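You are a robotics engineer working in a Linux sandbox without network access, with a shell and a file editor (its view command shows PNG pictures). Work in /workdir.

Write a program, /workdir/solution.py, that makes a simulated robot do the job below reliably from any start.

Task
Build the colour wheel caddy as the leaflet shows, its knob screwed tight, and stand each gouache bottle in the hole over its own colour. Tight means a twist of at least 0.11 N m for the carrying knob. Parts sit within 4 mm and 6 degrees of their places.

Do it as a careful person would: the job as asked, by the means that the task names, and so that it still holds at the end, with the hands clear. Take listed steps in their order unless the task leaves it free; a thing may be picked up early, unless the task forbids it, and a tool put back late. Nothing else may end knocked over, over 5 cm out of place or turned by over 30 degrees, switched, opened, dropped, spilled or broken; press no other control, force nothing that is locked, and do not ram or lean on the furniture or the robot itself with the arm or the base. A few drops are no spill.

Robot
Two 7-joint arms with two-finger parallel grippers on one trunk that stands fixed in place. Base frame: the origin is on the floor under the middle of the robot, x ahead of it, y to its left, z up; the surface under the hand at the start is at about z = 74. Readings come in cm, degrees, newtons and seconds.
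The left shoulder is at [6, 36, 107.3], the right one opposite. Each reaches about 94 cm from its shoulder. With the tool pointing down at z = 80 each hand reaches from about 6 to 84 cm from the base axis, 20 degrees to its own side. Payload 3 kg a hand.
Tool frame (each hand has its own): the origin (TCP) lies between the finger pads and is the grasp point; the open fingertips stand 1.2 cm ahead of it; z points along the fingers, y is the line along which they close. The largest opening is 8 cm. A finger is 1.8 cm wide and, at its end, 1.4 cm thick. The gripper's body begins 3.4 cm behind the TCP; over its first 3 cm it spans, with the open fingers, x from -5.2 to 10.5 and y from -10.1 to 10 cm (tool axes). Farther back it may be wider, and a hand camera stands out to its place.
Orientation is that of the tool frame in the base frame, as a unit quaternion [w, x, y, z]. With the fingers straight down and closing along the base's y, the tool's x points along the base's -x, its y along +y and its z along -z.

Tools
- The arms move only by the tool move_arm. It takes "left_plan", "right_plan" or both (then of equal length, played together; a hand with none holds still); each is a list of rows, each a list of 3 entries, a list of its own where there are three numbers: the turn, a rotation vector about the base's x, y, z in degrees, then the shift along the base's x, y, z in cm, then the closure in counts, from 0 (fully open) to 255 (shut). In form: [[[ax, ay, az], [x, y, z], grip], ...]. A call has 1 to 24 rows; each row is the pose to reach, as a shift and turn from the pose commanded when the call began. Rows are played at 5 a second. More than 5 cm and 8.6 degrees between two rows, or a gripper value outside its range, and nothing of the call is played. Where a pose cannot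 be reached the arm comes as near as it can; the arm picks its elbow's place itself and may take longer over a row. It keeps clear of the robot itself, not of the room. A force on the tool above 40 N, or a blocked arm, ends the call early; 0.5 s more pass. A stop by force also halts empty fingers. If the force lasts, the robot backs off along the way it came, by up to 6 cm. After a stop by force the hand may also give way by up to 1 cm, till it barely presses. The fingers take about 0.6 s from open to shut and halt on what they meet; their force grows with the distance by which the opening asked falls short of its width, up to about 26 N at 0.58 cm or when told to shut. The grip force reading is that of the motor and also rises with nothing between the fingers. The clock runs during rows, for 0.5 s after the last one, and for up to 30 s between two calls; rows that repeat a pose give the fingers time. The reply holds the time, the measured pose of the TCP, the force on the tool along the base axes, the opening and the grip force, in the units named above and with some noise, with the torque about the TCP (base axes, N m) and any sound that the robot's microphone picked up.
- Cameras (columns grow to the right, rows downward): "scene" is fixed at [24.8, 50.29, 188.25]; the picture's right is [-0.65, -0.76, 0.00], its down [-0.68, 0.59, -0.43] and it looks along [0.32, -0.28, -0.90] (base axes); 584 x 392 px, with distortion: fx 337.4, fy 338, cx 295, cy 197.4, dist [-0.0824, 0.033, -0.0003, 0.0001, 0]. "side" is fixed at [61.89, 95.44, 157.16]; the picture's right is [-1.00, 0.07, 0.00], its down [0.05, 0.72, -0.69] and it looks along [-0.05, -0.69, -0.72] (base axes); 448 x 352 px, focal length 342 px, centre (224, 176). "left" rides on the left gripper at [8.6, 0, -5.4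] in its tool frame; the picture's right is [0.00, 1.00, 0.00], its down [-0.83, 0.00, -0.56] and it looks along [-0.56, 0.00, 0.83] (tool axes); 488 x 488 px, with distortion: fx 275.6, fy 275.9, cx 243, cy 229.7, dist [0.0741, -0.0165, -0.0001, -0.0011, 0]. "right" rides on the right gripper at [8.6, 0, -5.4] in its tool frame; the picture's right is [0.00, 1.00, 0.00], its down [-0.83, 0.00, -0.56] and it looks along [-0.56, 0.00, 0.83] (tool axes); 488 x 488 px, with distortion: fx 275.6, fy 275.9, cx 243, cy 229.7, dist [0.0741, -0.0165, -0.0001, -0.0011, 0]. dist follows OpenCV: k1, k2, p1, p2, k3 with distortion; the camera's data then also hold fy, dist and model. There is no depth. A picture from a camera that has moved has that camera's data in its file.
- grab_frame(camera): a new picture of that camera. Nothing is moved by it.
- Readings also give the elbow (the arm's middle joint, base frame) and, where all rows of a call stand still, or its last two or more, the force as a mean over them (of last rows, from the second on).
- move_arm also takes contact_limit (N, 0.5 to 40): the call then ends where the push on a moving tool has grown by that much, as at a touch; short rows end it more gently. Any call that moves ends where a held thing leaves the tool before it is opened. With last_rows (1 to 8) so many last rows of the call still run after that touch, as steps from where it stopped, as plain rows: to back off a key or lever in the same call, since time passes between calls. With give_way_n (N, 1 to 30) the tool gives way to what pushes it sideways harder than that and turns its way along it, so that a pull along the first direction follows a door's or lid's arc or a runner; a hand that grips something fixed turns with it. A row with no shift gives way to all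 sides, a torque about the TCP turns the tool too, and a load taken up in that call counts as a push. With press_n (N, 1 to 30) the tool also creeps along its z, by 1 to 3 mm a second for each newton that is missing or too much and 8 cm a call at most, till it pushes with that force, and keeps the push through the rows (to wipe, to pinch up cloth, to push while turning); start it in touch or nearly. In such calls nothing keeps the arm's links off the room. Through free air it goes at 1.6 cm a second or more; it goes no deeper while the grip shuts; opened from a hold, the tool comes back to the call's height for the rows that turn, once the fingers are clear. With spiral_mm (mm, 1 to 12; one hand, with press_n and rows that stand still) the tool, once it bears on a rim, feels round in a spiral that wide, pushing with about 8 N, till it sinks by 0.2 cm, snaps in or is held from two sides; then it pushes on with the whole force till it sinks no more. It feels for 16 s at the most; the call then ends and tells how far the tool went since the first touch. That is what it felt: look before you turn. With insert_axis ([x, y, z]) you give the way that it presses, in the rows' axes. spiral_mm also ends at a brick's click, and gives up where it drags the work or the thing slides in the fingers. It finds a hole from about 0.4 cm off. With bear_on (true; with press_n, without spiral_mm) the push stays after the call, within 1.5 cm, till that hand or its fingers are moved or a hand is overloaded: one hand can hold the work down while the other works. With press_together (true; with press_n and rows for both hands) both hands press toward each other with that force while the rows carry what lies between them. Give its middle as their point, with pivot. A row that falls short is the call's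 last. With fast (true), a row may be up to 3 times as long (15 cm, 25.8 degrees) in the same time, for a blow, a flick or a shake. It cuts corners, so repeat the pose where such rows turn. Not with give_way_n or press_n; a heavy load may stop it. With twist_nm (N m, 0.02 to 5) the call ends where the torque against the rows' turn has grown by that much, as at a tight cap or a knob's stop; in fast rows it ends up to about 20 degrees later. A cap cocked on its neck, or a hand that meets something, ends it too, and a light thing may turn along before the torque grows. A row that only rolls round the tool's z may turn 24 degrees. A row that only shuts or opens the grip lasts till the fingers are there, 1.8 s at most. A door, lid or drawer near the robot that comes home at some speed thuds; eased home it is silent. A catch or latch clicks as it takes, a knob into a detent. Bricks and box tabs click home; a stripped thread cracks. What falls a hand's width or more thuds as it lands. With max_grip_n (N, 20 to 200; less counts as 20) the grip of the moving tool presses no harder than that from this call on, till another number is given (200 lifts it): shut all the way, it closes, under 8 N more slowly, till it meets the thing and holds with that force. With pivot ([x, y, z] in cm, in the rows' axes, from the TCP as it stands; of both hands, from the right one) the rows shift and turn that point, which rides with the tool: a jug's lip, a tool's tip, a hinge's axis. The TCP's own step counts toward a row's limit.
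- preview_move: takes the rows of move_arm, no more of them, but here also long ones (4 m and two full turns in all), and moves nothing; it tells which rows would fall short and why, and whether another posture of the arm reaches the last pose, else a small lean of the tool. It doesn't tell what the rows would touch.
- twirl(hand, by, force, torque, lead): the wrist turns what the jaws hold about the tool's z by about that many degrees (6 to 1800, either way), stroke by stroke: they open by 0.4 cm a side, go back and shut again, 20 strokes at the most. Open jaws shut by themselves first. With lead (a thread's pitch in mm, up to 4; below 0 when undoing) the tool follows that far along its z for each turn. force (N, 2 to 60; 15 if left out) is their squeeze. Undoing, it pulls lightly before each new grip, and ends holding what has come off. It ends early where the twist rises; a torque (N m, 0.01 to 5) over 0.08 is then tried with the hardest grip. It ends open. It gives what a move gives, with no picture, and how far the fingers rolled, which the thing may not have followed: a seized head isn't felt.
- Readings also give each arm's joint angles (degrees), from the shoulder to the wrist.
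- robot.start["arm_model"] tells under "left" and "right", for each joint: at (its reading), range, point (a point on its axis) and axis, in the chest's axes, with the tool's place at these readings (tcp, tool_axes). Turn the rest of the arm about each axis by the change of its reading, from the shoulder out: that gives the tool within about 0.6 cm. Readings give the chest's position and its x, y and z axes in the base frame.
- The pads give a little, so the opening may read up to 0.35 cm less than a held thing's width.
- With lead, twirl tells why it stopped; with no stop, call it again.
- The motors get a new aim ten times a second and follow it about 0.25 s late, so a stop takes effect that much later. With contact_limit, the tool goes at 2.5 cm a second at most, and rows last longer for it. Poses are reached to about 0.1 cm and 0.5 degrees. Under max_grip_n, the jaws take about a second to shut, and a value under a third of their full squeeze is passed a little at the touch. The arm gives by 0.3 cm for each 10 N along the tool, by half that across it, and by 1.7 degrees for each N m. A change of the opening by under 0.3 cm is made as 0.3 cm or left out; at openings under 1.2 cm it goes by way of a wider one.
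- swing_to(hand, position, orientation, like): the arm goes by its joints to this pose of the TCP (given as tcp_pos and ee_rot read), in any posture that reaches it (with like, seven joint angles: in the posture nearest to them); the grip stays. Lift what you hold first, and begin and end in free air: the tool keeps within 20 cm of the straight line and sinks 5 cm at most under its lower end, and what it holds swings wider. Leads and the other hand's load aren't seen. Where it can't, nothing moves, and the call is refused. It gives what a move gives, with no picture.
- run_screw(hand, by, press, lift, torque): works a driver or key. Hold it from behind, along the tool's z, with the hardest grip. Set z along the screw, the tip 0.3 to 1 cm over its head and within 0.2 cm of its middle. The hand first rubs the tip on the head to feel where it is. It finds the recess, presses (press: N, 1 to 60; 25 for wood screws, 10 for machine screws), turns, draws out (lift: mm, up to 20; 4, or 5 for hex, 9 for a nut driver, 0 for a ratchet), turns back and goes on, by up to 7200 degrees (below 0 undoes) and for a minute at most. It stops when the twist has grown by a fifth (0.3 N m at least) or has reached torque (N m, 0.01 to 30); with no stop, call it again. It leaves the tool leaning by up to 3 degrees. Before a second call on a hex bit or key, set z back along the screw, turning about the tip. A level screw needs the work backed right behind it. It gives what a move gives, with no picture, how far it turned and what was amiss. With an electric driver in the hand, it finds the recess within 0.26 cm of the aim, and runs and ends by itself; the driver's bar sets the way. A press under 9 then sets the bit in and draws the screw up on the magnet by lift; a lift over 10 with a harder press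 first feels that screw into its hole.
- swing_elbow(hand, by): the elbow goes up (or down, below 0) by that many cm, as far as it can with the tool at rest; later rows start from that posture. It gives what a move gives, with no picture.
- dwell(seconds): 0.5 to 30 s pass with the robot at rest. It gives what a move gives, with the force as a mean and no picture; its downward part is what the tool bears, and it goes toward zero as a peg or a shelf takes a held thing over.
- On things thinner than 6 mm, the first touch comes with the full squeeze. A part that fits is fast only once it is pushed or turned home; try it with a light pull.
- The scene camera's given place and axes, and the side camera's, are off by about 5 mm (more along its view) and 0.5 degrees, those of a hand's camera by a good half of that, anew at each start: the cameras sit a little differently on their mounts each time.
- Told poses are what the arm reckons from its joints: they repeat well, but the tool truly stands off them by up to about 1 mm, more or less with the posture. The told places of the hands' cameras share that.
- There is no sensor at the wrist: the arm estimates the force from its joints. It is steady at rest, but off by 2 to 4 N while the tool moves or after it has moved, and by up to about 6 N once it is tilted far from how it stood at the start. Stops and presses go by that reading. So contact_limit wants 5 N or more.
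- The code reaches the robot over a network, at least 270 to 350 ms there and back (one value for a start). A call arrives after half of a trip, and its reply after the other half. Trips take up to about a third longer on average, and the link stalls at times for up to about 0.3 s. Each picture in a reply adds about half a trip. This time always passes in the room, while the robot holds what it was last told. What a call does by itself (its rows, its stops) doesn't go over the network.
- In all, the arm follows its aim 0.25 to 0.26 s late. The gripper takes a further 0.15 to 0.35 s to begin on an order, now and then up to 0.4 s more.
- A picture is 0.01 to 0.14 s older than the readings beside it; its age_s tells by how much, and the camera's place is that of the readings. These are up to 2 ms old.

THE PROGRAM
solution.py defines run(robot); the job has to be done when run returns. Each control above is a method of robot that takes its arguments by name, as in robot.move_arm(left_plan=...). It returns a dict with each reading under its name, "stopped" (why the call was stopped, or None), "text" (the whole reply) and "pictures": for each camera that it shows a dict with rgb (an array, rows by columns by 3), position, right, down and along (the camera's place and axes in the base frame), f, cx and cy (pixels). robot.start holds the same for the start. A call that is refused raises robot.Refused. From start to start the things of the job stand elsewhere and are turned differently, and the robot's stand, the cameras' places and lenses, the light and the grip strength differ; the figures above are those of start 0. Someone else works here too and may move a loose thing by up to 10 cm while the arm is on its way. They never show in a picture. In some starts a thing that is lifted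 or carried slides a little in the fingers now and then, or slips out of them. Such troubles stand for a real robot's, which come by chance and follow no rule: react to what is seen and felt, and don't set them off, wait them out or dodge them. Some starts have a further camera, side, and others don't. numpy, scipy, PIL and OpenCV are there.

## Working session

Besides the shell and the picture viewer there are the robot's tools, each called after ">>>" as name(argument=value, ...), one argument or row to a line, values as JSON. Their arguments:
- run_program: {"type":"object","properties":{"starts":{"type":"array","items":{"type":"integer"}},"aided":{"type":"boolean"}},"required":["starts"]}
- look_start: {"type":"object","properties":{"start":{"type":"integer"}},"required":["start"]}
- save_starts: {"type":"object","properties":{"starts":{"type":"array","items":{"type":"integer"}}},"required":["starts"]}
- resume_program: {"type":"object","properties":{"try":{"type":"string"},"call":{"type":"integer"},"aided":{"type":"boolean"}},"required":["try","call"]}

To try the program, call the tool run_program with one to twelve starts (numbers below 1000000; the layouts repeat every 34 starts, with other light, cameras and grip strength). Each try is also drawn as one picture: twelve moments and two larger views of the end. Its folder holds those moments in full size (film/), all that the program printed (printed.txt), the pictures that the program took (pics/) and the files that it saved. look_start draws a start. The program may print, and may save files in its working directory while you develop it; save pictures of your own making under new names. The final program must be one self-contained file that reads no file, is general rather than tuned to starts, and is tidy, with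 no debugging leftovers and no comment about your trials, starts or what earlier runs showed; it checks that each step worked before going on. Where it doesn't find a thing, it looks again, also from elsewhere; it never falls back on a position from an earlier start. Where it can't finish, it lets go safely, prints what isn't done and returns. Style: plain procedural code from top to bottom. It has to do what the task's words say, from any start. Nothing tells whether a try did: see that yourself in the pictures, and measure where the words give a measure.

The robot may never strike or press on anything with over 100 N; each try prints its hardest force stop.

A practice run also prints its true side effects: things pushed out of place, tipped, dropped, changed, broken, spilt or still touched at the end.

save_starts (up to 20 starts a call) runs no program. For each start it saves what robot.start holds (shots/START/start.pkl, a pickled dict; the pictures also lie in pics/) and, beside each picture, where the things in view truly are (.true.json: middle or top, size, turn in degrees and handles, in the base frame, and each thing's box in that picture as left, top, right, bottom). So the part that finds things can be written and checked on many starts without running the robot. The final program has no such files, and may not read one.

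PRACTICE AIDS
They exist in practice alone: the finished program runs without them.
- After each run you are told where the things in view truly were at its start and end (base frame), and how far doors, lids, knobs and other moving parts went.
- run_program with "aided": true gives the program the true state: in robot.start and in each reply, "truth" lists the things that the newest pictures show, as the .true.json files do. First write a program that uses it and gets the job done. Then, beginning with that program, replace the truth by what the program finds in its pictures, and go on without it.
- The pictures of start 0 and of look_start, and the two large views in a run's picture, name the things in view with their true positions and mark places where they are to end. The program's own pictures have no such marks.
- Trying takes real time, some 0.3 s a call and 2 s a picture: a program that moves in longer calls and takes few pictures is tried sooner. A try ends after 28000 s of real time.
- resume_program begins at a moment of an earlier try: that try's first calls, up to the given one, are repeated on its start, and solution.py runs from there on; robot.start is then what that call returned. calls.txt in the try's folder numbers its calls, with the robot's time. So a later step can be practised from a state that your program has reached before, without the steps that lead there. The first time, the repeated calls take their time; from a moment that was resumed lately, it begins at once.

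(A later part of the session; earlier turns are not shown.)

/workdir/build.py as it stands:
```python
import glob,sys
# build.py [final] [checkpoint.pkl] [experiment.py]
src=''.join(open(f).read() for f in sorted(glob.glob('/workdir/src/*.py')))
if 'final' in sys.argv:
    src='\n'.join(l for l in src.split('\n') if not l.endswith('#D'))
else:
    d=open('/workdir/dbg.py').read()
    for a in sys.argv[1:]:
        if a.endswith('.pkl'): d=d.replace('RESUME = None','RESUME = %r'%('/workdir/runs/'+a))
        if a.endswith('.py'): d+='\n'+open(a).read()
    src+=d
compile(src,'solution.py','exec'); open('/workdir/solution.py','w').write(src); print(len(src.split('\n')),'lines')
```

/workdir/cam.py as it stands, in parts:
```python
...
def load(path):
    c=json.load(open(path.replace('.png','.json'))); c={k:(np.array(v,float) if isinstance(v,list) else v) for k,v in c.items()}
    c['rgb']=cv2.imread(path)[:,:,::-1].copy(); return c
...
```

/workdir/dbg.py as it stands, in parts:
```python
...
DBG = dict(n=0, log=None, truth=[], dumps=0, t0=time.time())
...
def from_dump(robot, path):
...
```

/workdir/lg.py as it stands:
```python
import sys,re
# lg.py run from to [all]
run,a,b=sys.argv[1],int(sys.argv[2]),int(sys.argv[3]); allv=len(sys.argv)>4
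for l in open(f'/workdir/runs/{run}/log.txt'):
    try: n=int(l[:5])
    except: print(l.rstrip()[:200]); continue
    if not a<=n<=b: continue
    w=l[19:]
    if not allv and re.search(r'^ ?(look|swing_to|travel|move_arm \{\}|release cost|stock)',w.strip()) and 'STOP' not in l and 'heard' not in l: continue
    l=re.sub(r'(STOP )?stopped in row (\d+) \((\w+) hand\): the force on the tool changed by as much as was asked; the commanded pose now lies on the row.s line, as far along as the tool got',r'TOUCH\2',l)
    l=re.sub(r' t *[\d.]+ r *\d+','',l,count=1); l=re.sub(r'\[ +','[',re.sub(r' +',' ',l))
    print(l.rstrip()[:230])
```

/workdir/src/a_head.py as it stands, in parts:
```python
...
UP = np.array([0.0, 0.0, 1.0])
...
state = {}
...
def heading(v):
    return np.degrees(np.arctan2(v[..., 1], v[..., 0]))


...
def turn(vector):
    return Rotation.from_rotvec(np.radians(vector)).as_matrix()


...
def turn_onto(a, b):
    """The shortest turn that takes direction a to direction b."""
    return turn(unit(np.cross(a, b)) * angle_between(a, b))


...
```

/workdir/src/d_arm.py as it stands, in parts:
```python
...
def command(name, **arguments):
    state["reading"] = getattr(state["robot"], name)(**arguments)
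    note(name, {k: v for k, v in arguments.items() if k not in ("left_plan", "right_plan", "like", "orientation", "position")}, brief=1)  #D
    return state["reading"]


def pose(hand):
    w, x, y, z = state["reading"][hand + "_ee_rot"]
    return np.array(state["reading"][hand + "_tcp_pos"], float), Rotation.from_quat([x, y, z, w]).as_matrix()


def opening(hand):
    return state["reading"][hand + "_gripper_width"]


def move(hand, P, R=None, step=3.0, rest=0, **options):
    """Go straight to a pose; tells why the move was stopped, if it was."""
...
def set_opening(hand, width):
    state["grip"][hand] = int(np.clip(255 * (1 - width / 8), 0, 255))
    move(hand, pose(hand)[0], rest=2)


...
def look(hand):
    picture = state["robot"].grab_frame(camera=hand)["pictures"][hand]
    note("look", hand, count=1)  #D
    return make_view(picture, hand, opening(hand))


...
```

>>> resume_program(
  try="010_start7",
  call=86,
  aided=true,
)

```text
start 7: the program crashed; ended at 444 s after 201 calls; force stops 0; side effects: caddy handle is still touched; picture: runs/015_start7/film.png
truly, at the start (base frame, cm): colour wheel base middle [64.3, 10.0, 79.2], turned -85.0 degrees; spacer pillar middle [40.2, 43.8, 76.7], turned -158.0 degrees; spacer pillar middle [58.9, 23.0, 77.3], turned -179.0 degrees; spacer pillar middle [57.3, 46.9, 77.3], turned -55.0 degrees; spacer pillar middle [42.4, 16.0, 76.7], turned 7.0 degrees; guide plate middle [66.7, 36.3, 75.6], turned -85.0 degrees; red gouache bottle middle [66.4, -24.8, 79.4], turned 128.0 degrees; orange gouache bottle middle [81.8, 7.6, 79.4], turned 77.0 degrees; yellow gouache bottle middle [68.8, -17.3, 79.4], turned 72.0 degrees; green gouache bottle middle [93.0, -23.2, 75.5], turned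 -82.0 degrees; teal gouache bottle middle [63.2, -8.8, 79.4], turned -85.0 degrees; blue gouache bottle middle [80.5, 2.0, 79.4], turned 174.0 degrees; purple gouache bottle middle [75.3, -34.2, 76.9], turned -161.0 degrees; pink gouache bottle middle [74.4, -12.7, 79.4], turned 69.0 degrees; carrying knob middle [51.6, -11.0, 75.9], turned -143.0 degrees; painted t-shirt middle [76.8, -43.1, 76.8], its own corners (two of the hem, then the upper outer ends) [[75.6, -35.1, 74.0], [76.7, -42.6, 74.1], [67.5, -48.8, 74.0], [83.9, -36.7, 74.0]], the middle of its top edge [75.4, -51.5, 74.4], 20% lying open
truly, at the end (base frame, cm): colour wheel base middle [64.3, 10.0, 79.2], turned -85.0 degrees; spacer pillar middle [62.2, 7.4, 78.6], turned 83.0 degrees; spacer pillar middle [66.9, 7.9, 78.6], turned 147.0 degrees; spacer pillar middle [61.8, 12.1, 78.6], turned 66.0 degrees; spacer pillar middle [66.5, 12.6, 78.6], turned 67.0 degrees; guide plate middle [64.4, 9.9, 81.7], turned -85.0 degrees; red gouache bottle middle [66.4, -24.8, 79.4], turned 128.0 degrees; orange gouache bottle middle [81.8, 7.6, 79.4], turned 77.0 degrees; yellow gouache bottle middle [68.8, -17.3, 79.4], turned 72.0 degrees; green gouache bottle middle [93.0, -23.2, 75.5], turned -82.0 degrees; teal gouache bottle middle [63.2, -8.8, 79.4], turned -85.0 degrees; blue gouache bottle middle [80.5, 2.0, 79.4], turned 174.0 degrees; purple gouache bottle middle [75.3, -34.2, 76.9], turned -161.0 degrees; pink gouache bottle middle [74.4, -12.7, 79.4], turned 69.0 degrees; carrying knob middle [64.3, 10.0, 86.6], turned -37.0 degrees; caddy project board middle [66.3, 10.2, 74.8], turned -85.0 degrees
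knob on rod
```

```bash
cd /workdir && python3 lg.py 015_start7 86 300 | grep -v -E "move_arm \{'contact|follow|CHECK" | cut -c1-200
```

```text
 86 PLAN pillar 1 [42.4 16.07 76.66] tilt 0 ('left', ((4.5, 30, 0, 1.8), (330)), 'cost 1.8', True, ([66.43, 12.5 , 75.83]), (0.0))
 94 at grip [-0. -0. 0.06] 0.71 TRUE[spacer e[0.04 0.04 -0.04] tilt 0.0/0] tcp err [-0.01 -0.01 -0.02]
 98 hold pillar shift [-0.01 -0.01 -0.01] turn [-0.08 -0.01 -0.05] score 0.76 w 0.00 est TRUE[spacer e[0.02 0.05 0.01] tilt 0.1/0] fit TRUE[spacer e[0.02 0.03 0.01] tilt 0.2/0]
 102 hold pillar shift [-0. -0.01 -0.02] turn [-0.12 0.01 -0.07] score 0.71 w 0.00 est TRUE[spacer e[-0.03 0.05 0. ] tilt 0.2/0] fit TRUE[spacer e[-0.01 0.05 0.02] tilt 0.3/0]
 102 base [0.03 0.07 0.04] 0.10 score 0.97 245 TRUE[colour e[0.03 -0. 0.01] tilt 0.0/0]
 105 hold pillar shift [-0.01 -0. -0. ] turn [-0.09 -0.02 -0.05] score 0.70 w 0.00 est TRUE[spacer e[0.01 0.09 -0.07] tilt 0.3/0] fit TRUE[spacer e[0.02 0.09 -0.07] tilt 0.2/0]
 105 base [0. 0.02 -0.01] 0.01 score 0.96 234 TRUE[colour e[0.03 0.02 -0. ] tilt 0.0/0]
 107 over pillar 1 err [-0.02 0. -0.02] [0.24 -0.36 0.23]
 110 feel [0. 0. 0.] at [0.01 0. -0.04] tool [0.01 -0. ]
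 116 base [0.01 -0.01 0.01] -0.03 score 0.96 512 TRUE[colour e[0.04 0.01 0.01] tilt 0.0/0]
 116 seated? pillar 1 [0.02 0.03 0.08] tilt 0.3 score 0.79 104 TRUE[spacer e[-0.02 0.01 0.09] tilt 0.3/0]
 116 PLAN pillar 2 [57.29 46.91 77.25] tilt 0 ('left', ((4.5, -30, 0, 1.8), (195)), 'cost 1.4', True, ([61.77, 12.13, 75.86]), (0.0))
 124 at grip [0.01 0.01 0.02] 0.76 TRUE[spacer e[0.01 0.02 -0.03] tilt 0.0/0] tcp err [-0.06 -0.03 0.04]
 128 hold pillar shift [-0.03 -0.03 0.03] turn [0.04 0.79 -0.02] score 0.67 w 0.00 est TRUE[spacer e[-0.05 -0.02 0.06] tilt 0.0/0] fit TRUE[spacer e[-0.1 -0.01 0.05] tilt 0.8/0]
 132 hold pillar shift [-0.02 0. 0.03] turn [0.04 0.83 -0.03] score 0.74 w 0.00 est TRUE[spacer e[-0.05 0.07 -0.03] tilt 0.4/0] fit TRUE[spacer e[-0.03 0.05 -0.04] tilt 0.5/0]
 132 base [-0.04 0.01 0.03] 0.02 score 0.95 230 TRUE[colour e[0.01 0.02 0.03] tilt 0.0/0]
 135 hold pillar shift [-0.03 0. 0.03] turn [0.05 0.8 -0.03] score 0.79 w 0.00 est TRUE[spacer e[-0.05 0.04 -0.04] tilt 0.2/0] fit TRUE[spacer e[-0.02 0.01 -0.05] tilt 0.6/0]
 135 base [0. 0.01 0.01] -0.03 score 0.91 215 TRUE[colour e[0.01 0.03 0.04] tilt 0.0/0]
 137 over pillar 2 err [-0.11 0.03 -0.02] [0.28 0.44 -0.34]
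 139 feel [0. 0. 0.] at [0.03 0. -0.08] tool [0.02 0.02]
 145 base [0.01 -0.03 -0.02] 0.02 score 0.93 424 TRUE[colour e[0.02 0. 0.02] tilt 0.0/0]
 145 seated? pillar 2 [0.02 0.04 0. ] tilt 0.2 score 0.74 98 TRUE[spacer e[-0.04 0.07 0.03] tilt 0.2/0]
 145 PLAN pillar 3 [40.2 43.83 76.66] tilt 0 ('left', ((4.5, 30, 0, 1.8), (15)), 'cost 1.4', True, ([62.2 , 7.43, 75.87]), (0.0))
 153 at grip [0.01 0. -0.06] 0.74 TRUE[spacer e[0.03 0.03 -0.03] tilt 0.0/0] tcp err [0.04 -0.03 0.06]
 157 hold pillar shift [-0. -0.01 -0. ] turn [-0.22 -0.19 -0.13] score 0.75 w 0.00 est TRUE[spacer e[-0. 0.01 -0.01] tilt 0.3/1] fit TRUE[spacer e[0. 0. -0.01] tilt 0.6/1]
 161 hold pillar shift [0. -0.02 -0. ] turn [-0.12 0.01 -0.07] score 0.82 w 0.00 est TRUE[spacer e[-0.03 0. -0.02] tilt 0.2/0] fit TRUE[spacer e[-0.05 0.01 -0.01] tilt 0.1/0]
 161 base [0.01 -0.02 0.01] -0.02 score 0.97 220 TRUE[colour e[0.03 -0.01 0.03] tilt 0.0/0]
 164 hold pillar shift [0.01 -0.01 -0.01] turn [-0.12 0.03 -0.07] score 0.80 w 0.00 est TRUE[spacer e[0.03 -0.02 -0.05] tilt 0.4/1] fit TRUE[spacer e[0.02 -0.01 -0.03] tilt 0.5/1]
 164 base [-0.01 -0.02 -0. ] -0.01 score 0.95 212 TRUE[colour e[0.03 -0.04 0.02] tilt 0.0/0]
 166 over pillar 3 err [-0.01 -0.04 -0.02] [0.01 0.16 0.19]
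 168 feel [0. 0. 0.] at [0.01 -0.07 0.75] tool [0.07 0.02]
 172 feel [0.02 0.02 0. ] at [-0.04 0.06 0.6 ] tool [-0.04 -0.06]
 176 feel [-0.06 -0.02 0. ] at [-0.04 0.03 -0.04] tool [-0.01 -0.05]
 182 base [-0. 0.02 -0. ] 0.00 score 0.95 465 TRUE[colour e[0.02 -0.01 0.02] tilt 0.0/0]
 182 seated? pillar 3 [-0.03 -0.03 -0.04] tilt 0.1 score 0.81 104 TRUE[spacer e[-0.03 -0.02 -0.01] tilt 0.1/0]
 182 PLAN pillar 4 [58.89 23.06 77.25] tilt 0 ('left', ((4.5, 30, 0, 1.8), (330)), 'cost 1.2', True, ([66.9 , 7.86, 75.88]), (0.0))
 190 at grip [-0.01 -0. 0.03] 0.81 TRUE[spacer e[0.03 0.03 -0.06] tilt 0.0/0] tcp err [-0. -0.08 -0.02]
 194 hold pillar shift [0. -0.03 -0. ] turn [-0.17 0.13 -0.1 ] score 0.70 w 0.00 est TRUE[spacer e[0. -0. -0.07] tilt 0.1/1] fit TRUE[spacer e[-0.01 -0.02 -0.07] tilt 0.3/1]
 198 hold pillar shift [0. -0.01 -0.02] turn [-0.15 -0.05 -0.09] score 0.79 w 0.00 est TRUE[spacer e[0. 0.04 -0.04] tilt 0.3/1] fit TRUE[spacer e[-0.01 0.04 -0.02] tilt 0.2/1]
 198 base [0.02 0.01 -0.01] 0.00 score 0.97 205 TRUE[colour e[0.04 -0. 0.01] tilt 0.0/0]
 201 hold pillar shift [0.02 -0. -0.02] turn [-0.18 0.12 -0.1 ] score 0.83 w 0.00 est TRUE[spacer e[-0. 0.04 -0.09] tilt 0.2/1] fit TRUE[spacer e[-0.01 0.04 -0.07] tilt 0.1/1]
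 201 base [0.01 -0.01 -0. ] 0.01 score 0.96 191 TRUE[colour e[0.05 -0.02 0.01] tilt 0.0/0]
 203 over pillar 4 err [-0.01 0.01 0.01] [0.01 0.03 -0.02]
 205 feel [0. 0. 0.] at [-0.03 0.03 -0.05] tool [-0.04 -0.01]
 211 base [-0.01 0.02 0.02] -0.01 score 0.97 435 TRUE[colour e[0.03 -0. 0.03] tilt 0.0/0]
 211 seated? pillar 4 [0.03 -0.02 0.03] tilt 0.1 score 0.88 104 TRUE[spacer e[0.04 0.06 0.06] tilt 0.1/0]
 211 PLAN plate [66.72 36.32 75.13] tilt 0 ('left', ((1.25, 0, 0, 1.6), (270)), 'cost 0.9', True, ([64.33, 10. , 81.19]), (0.0))
 219 at grip [0. 0. -0.01] 0.93 TRUE[guide e[0. 0. 0.01] tilt 0.0/0] tcp err [-0.01 -0.03 -0.04]
 223 hold plate shift [0.01 -0.01 0.01] turn [-0.05 -0.02 -0.04] score 0.91 w 0.00 est TRUE[guide e[-0.02 0.04 -0.02] tilt 0.3/0] fit TRUE[guide e[-0.04 0.05 -0.03] tilt 0.3/0]
 226 hold plate shift [0.01 -0.01 0.01] turn [-0.05 -0.01 -0.03] score 0.89 w 0.00 est TRUE[guide e[0.03 -0.02 -0.03] tilt 0.1/0] fit TRUE[guide e[0.02 -0. -0.04] tilt 0.2/0]
 226 base [0.01 -0.01 -0.01] -0.00 score 0.98 44 TRUE[colour e[0.04 -0.01 0.01] tilt 0.0/0]
 229 hold plate shift [0.01 -0. 0.01] turn [-0.03 -0.02 -0.05] score 0.90 w 0.00 est TRUE[guide e[-0.01 0.02 0. ] tilt 0.1/0] fit TRUE[guide e[-0.01 0.03 -0.01] tilt 0.2/0]
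 229 base [-0.04 -0.01 0.01] 0.02 score 0.97 42 TRUE[colour e[0.01 -0.02 0.02] tilt 0.0/0]
 231 over plate err [0.01 0.1 0.02] [0.22 0.26 0. ]
 234 feel [0. 0. 0.] at [0.05 -0.01 -0.04] tool [0.01 0.05]
 240 base [0.03 0.02 0.01] -0.00 score 0.93 114 TRUE[colour e[0.03 -0. 0.03] tilt 0.0/0]
 240 seated? plate [0.04 -0.05 0.01] tilt 0.0 score 0.94 427 TRUE[guide e[-0.02 0.05 -0. ] tilt 0.0/0]
 240 PLAN knob [51.59 -11.07 75.83] tilt 73 ('left', ((5.1, 68, 0.15, 2.0), (180)), 'cost 6.1', False, ([44. , 0. , 73.85]), (0.0))
 248 at grip [-0.07 -0.03 -0.03] 0.51 TRUE[carrying e[-0.09 0.07 -0.01] tilt 72.8/73] tcp err [0.04 -0.09 -0.01]
 252 hold knob shift [-0.02 -0.08 0.05] turn [-0.05 0.41 -0.13] score 0.42 w 0.00 est TRUE[carrying e[-0.05 -0.01 -0.07] tilt 72.8/73] fit TRUE[carrying e[-0.12 0.04 -0.11] tilt 72.4/73]
 256 hold knob shift [0.01 -0.07 -0. ] turn [-0.02 0.02 -0.06] score 0.53 w 0.00 est TRUE[carrying e[-0. 0.05 -0.04] tilt 0.4/1] fit TRUE[carrying e[-0.07 0.02 -0.03] tilt 0.3/1]
 260 touch down [0.01 -0.01 0.02]
 264 PLAN knob [43.96 -0.05 76.92] tilt 0 ('left', ((5.2, 0, 0, 1.8), (270)), 'cost 0.0', True, ([64.33, 10. , 82.77]), (0.0))
 272 at grip [0.02 -0.03 -0.11] 0.52 TRUE[carrying e[0.02 -0.04 -0. ] tilt 0.0/0] tcp err [0.06 -0.02 -0.03]
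 276 hold knob shift [0.01 -0. 0. ] turn [-0.2 -0.52 0. ] score 0.62 w 0.00 est TRUE[carrying e[-0.03 0.08 -0.01] tilt 0.3/0] fit TRUE[carrying e[-0.04 0.09 -0.01] tilt 0.4/0]
 279 hold knob shift [0.01 0. 0. ] turn [-0.18 -0.52 0. ] score 0.63 w 0.00 est TRUE[carrying e[0.01 -0.01 -0.07] tilt 0.1/0] fit TRUE[carrying e[0.01 0. -0.07] tilt 0.5/0]
 279 base [-0. -0.01 -0.01] 0.01 score 0.96 60 TRUE[colour e[0.03 -0.01 0.02] tilt 0.0/0]
 279 plate [0.04 -0.04 0.01] 0.07 score 0.95
 282 hold knob shift [0.02 -0. 0.01] turn [-0.12 -0.32 0. ] score 0.61 w 0.00 est TRUE[carrying e[-0.03 -0.01 -0.06] tilt 0.1/0] fit TRUE[carrying e[-0.03 0. -0.07] tilt 0.3/0]
 282 base [0.02 -0. -0.01] -0.00 score 0.95 54 TRUE[colour e[0.05 -0.02 0.01] tilt 0.0/0]
 282 plate [0.04 -0.04 0.01] 0.08 score 0.95
 284 over knob err [0.01 -0.03 0.06] [0.24 0.12 -0.04]
 287 feel [0. 0. 0.] at [-0.02 0.09 0.53] tool [-0.1 0.01]
```

```bash
cd /workdir && tail -3 runs/015_start7/calls.txt; cat > exp/e2.py <<'E'
def run(robot):
    from_dump(robot, "015_start7/d_hold_0282.pkl"); hand="left"
    for k in range(8):
        r=command("twirl",hand=hand,by=360,force=15,torque=0.06,lead=1.25)
        if k==0: print(r["text"])
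        look(hand); x=[x for x in DBG["new"] if "knob" in x["name"]][0]
        print(k,pose(hand)[0],r["left_wrist_force"],r["left_torque"],opening(hand),r["left_joint angles"][6],x["centre"],x.get("turn_deg"),r["stopped"],{k:v for k,v in r.items() if not k.startswith(("left_","right_","chest","text","truth","pictures"))})
        if r["stopped"]: break
E
python3 build.py exp/e2.py
```

```text
285 440.4 s move_arm
286 442.6 s move_arm
287 444.1 s move_arm
1652 lines
```

>>> resume_program(
  try="015_start7",
  call=287,
  aided=true,
)

```text
start 7: the program ran to its end; ended at 463 s after 2 calls; force stops 0; side effects: none; picture: runs/016_start7/film.png
truly, at the start (base frame, cm): colour wheel base middle [64.3, 10.0, 79.2], turned -85.0 degrees; spacer pillar middle [40.2, 43.8, 76.7], turned -158.0 degrees; spacer pillar middle [58.9, 23.0, 77.3], turned -179.0 degrees; spacer pillar middle [57.3, 46.9, 77.3], turned -55.0 degrees; spacer pillar middle [42.4, 16.0, 76.7], turned 7.0 degrees; guide plate middle [66.7, 36.3, 75.6], turned -85.0 degrees; red gouache bottle middle [66.4, -24.8, 79.4], turned 128.0 degrees; orange gouache bottle middle [81.8, 7.6, 79.4], turned 77.0 degrees; yellow gouache bottle middle [68.8, -17.3, 79.4], turned 72.0 degrees; green gouache bottle middle [93.0, -23.2, 75.5], turned -82.0 degrees; teal gouache bottle middle [63.2, -8.8, 79.4], turned -85.0 degrees; blue gouache bottle middle [80.5, 2.0, 79.4], turned 174.0 degrees; purple gouache bottle middle [75.3, -34.2, 76.9], turned -161.0 degrees; pink gouache bottle middle [74.4, -12.7, 79.4], turned 69.0 degrees; carrying knob middle [51.6, -11.0, 75.9], turned -143.0 degrees; painted t-shirt middle [76.8, -43.1, 76.8], its own corners (two of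 the hem, then the upper outer ends) [[75.6, -35.1, 74.0], [76.7, -42.6, 74.1], [67.5, -48.8, 74.0], [83.9, -36.7, 74.0]], the middle of its top edge [75.4, -51.5, 74.4], 20% lying open
truly, at the end (base frame, cm): colour wheel base middle [64.3, 9.9, 79.2], turned -85.0 degrees; spacer pillar middle [62.1, 7.3, 78.6], turned 83.0 degrees; spacer pillar middle [66.8, 7.8, 78.6], turned 156.0 degrees; spacer pillar middle [62.0, 11.8, 79.4], turned 67.0 degrees; guide plate middle [64.3, 9.9, 82.9], turned -86.0 degrees; red gouache bottle middle [66.4, -24.8, 79.4], turned 128.0 degrees; orange gouache bottle middle [81.8, 7.6, 79.4], turned 77.0 degrees; yellow gouache bottle middle [68.8, -17.3, 79.4], turned 72.0 degrees; green gouache bottle middle [93.0, -23.2, 75.5], turned -82.0 degrees; teal gouache bottle middle [63.2, -8.8, 79.4], turned -85.0 degrees; blue gouache bottle middle [80.5, 2.0, 79.4], turned 174.0 degrees; purple gouache bottle middle [75.3, -34.2, 76.9], turned -161.0 degrees; pink gouache bottle middle [74.4, -12.7, 79.4], turned 69.0 degrees; carrying knob middle [68.0, 6.7, 83.0], turned 11.0 degrees; caddy project board middle [66.3, 10.2, 74.8], turned -85.0 degrees; caddy leaflet middle [95.1, 12.9, 87.2], turned -85.0 degrees
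t: 462.8
left_tcp_pos: [64.42, 9.99, 89.03]
left_ee_rot: [0.005, 0.498, 0.867, -0.005]
left_wrist_force: [0.7, 1.2, 1.9]
left_mean force: [0.7, 1.19, 1.89]
left_torque: [-0.14, 0.23, 0.12]
left_gripper_width: 0.0
left_grip_force: 29.1
left_joint angles: [21.2, 28.2, 2.9, 107.4, -1.2, 44.0, -35.2]
left_elbow: [26.49, 27.59, 131.3]
right_tcp_pos: [34.01, -38.0, 110.05]
right_ee_rot: [0.0, 0.0, 1.0, 0.001]
right_wrist_force: [0.5, -1.4, 0.1]
right_mean force: [0.46, -1.3, -0.06]
right_torque: [0.34, 0.04, -0.01]
right_gripper_width: 7.99
right_grip_force: 0.1
right_joint angles: [-3.8, -52.2, -0.3, 157.9, -0.1, 74.3, -3.9]
right_elbow: [-13.89, -34.69, 133.19]
chest position: [-0.01, 0.01, 107.29]
chest axes: [[1.0, 0.0, 0.0], [0.0, 1.0, 0.0], [0.0, 0.0, 1.0]]
fingers rolled: 170.0
strokes: 2
stopped: the grip shut on nothing
0 [64.42  9.99 89.03] [0.7, 1.2, 1.9] [-0.14, 0.23, 0.12] 0.0 -35.2 [68.0, 6.7, 83.0] None the grip shut on nothing {'stopped': 'the grip shut on nothing', 't': 462.8, 'fingers rolled': 170.0, 'strokes': 2}
```

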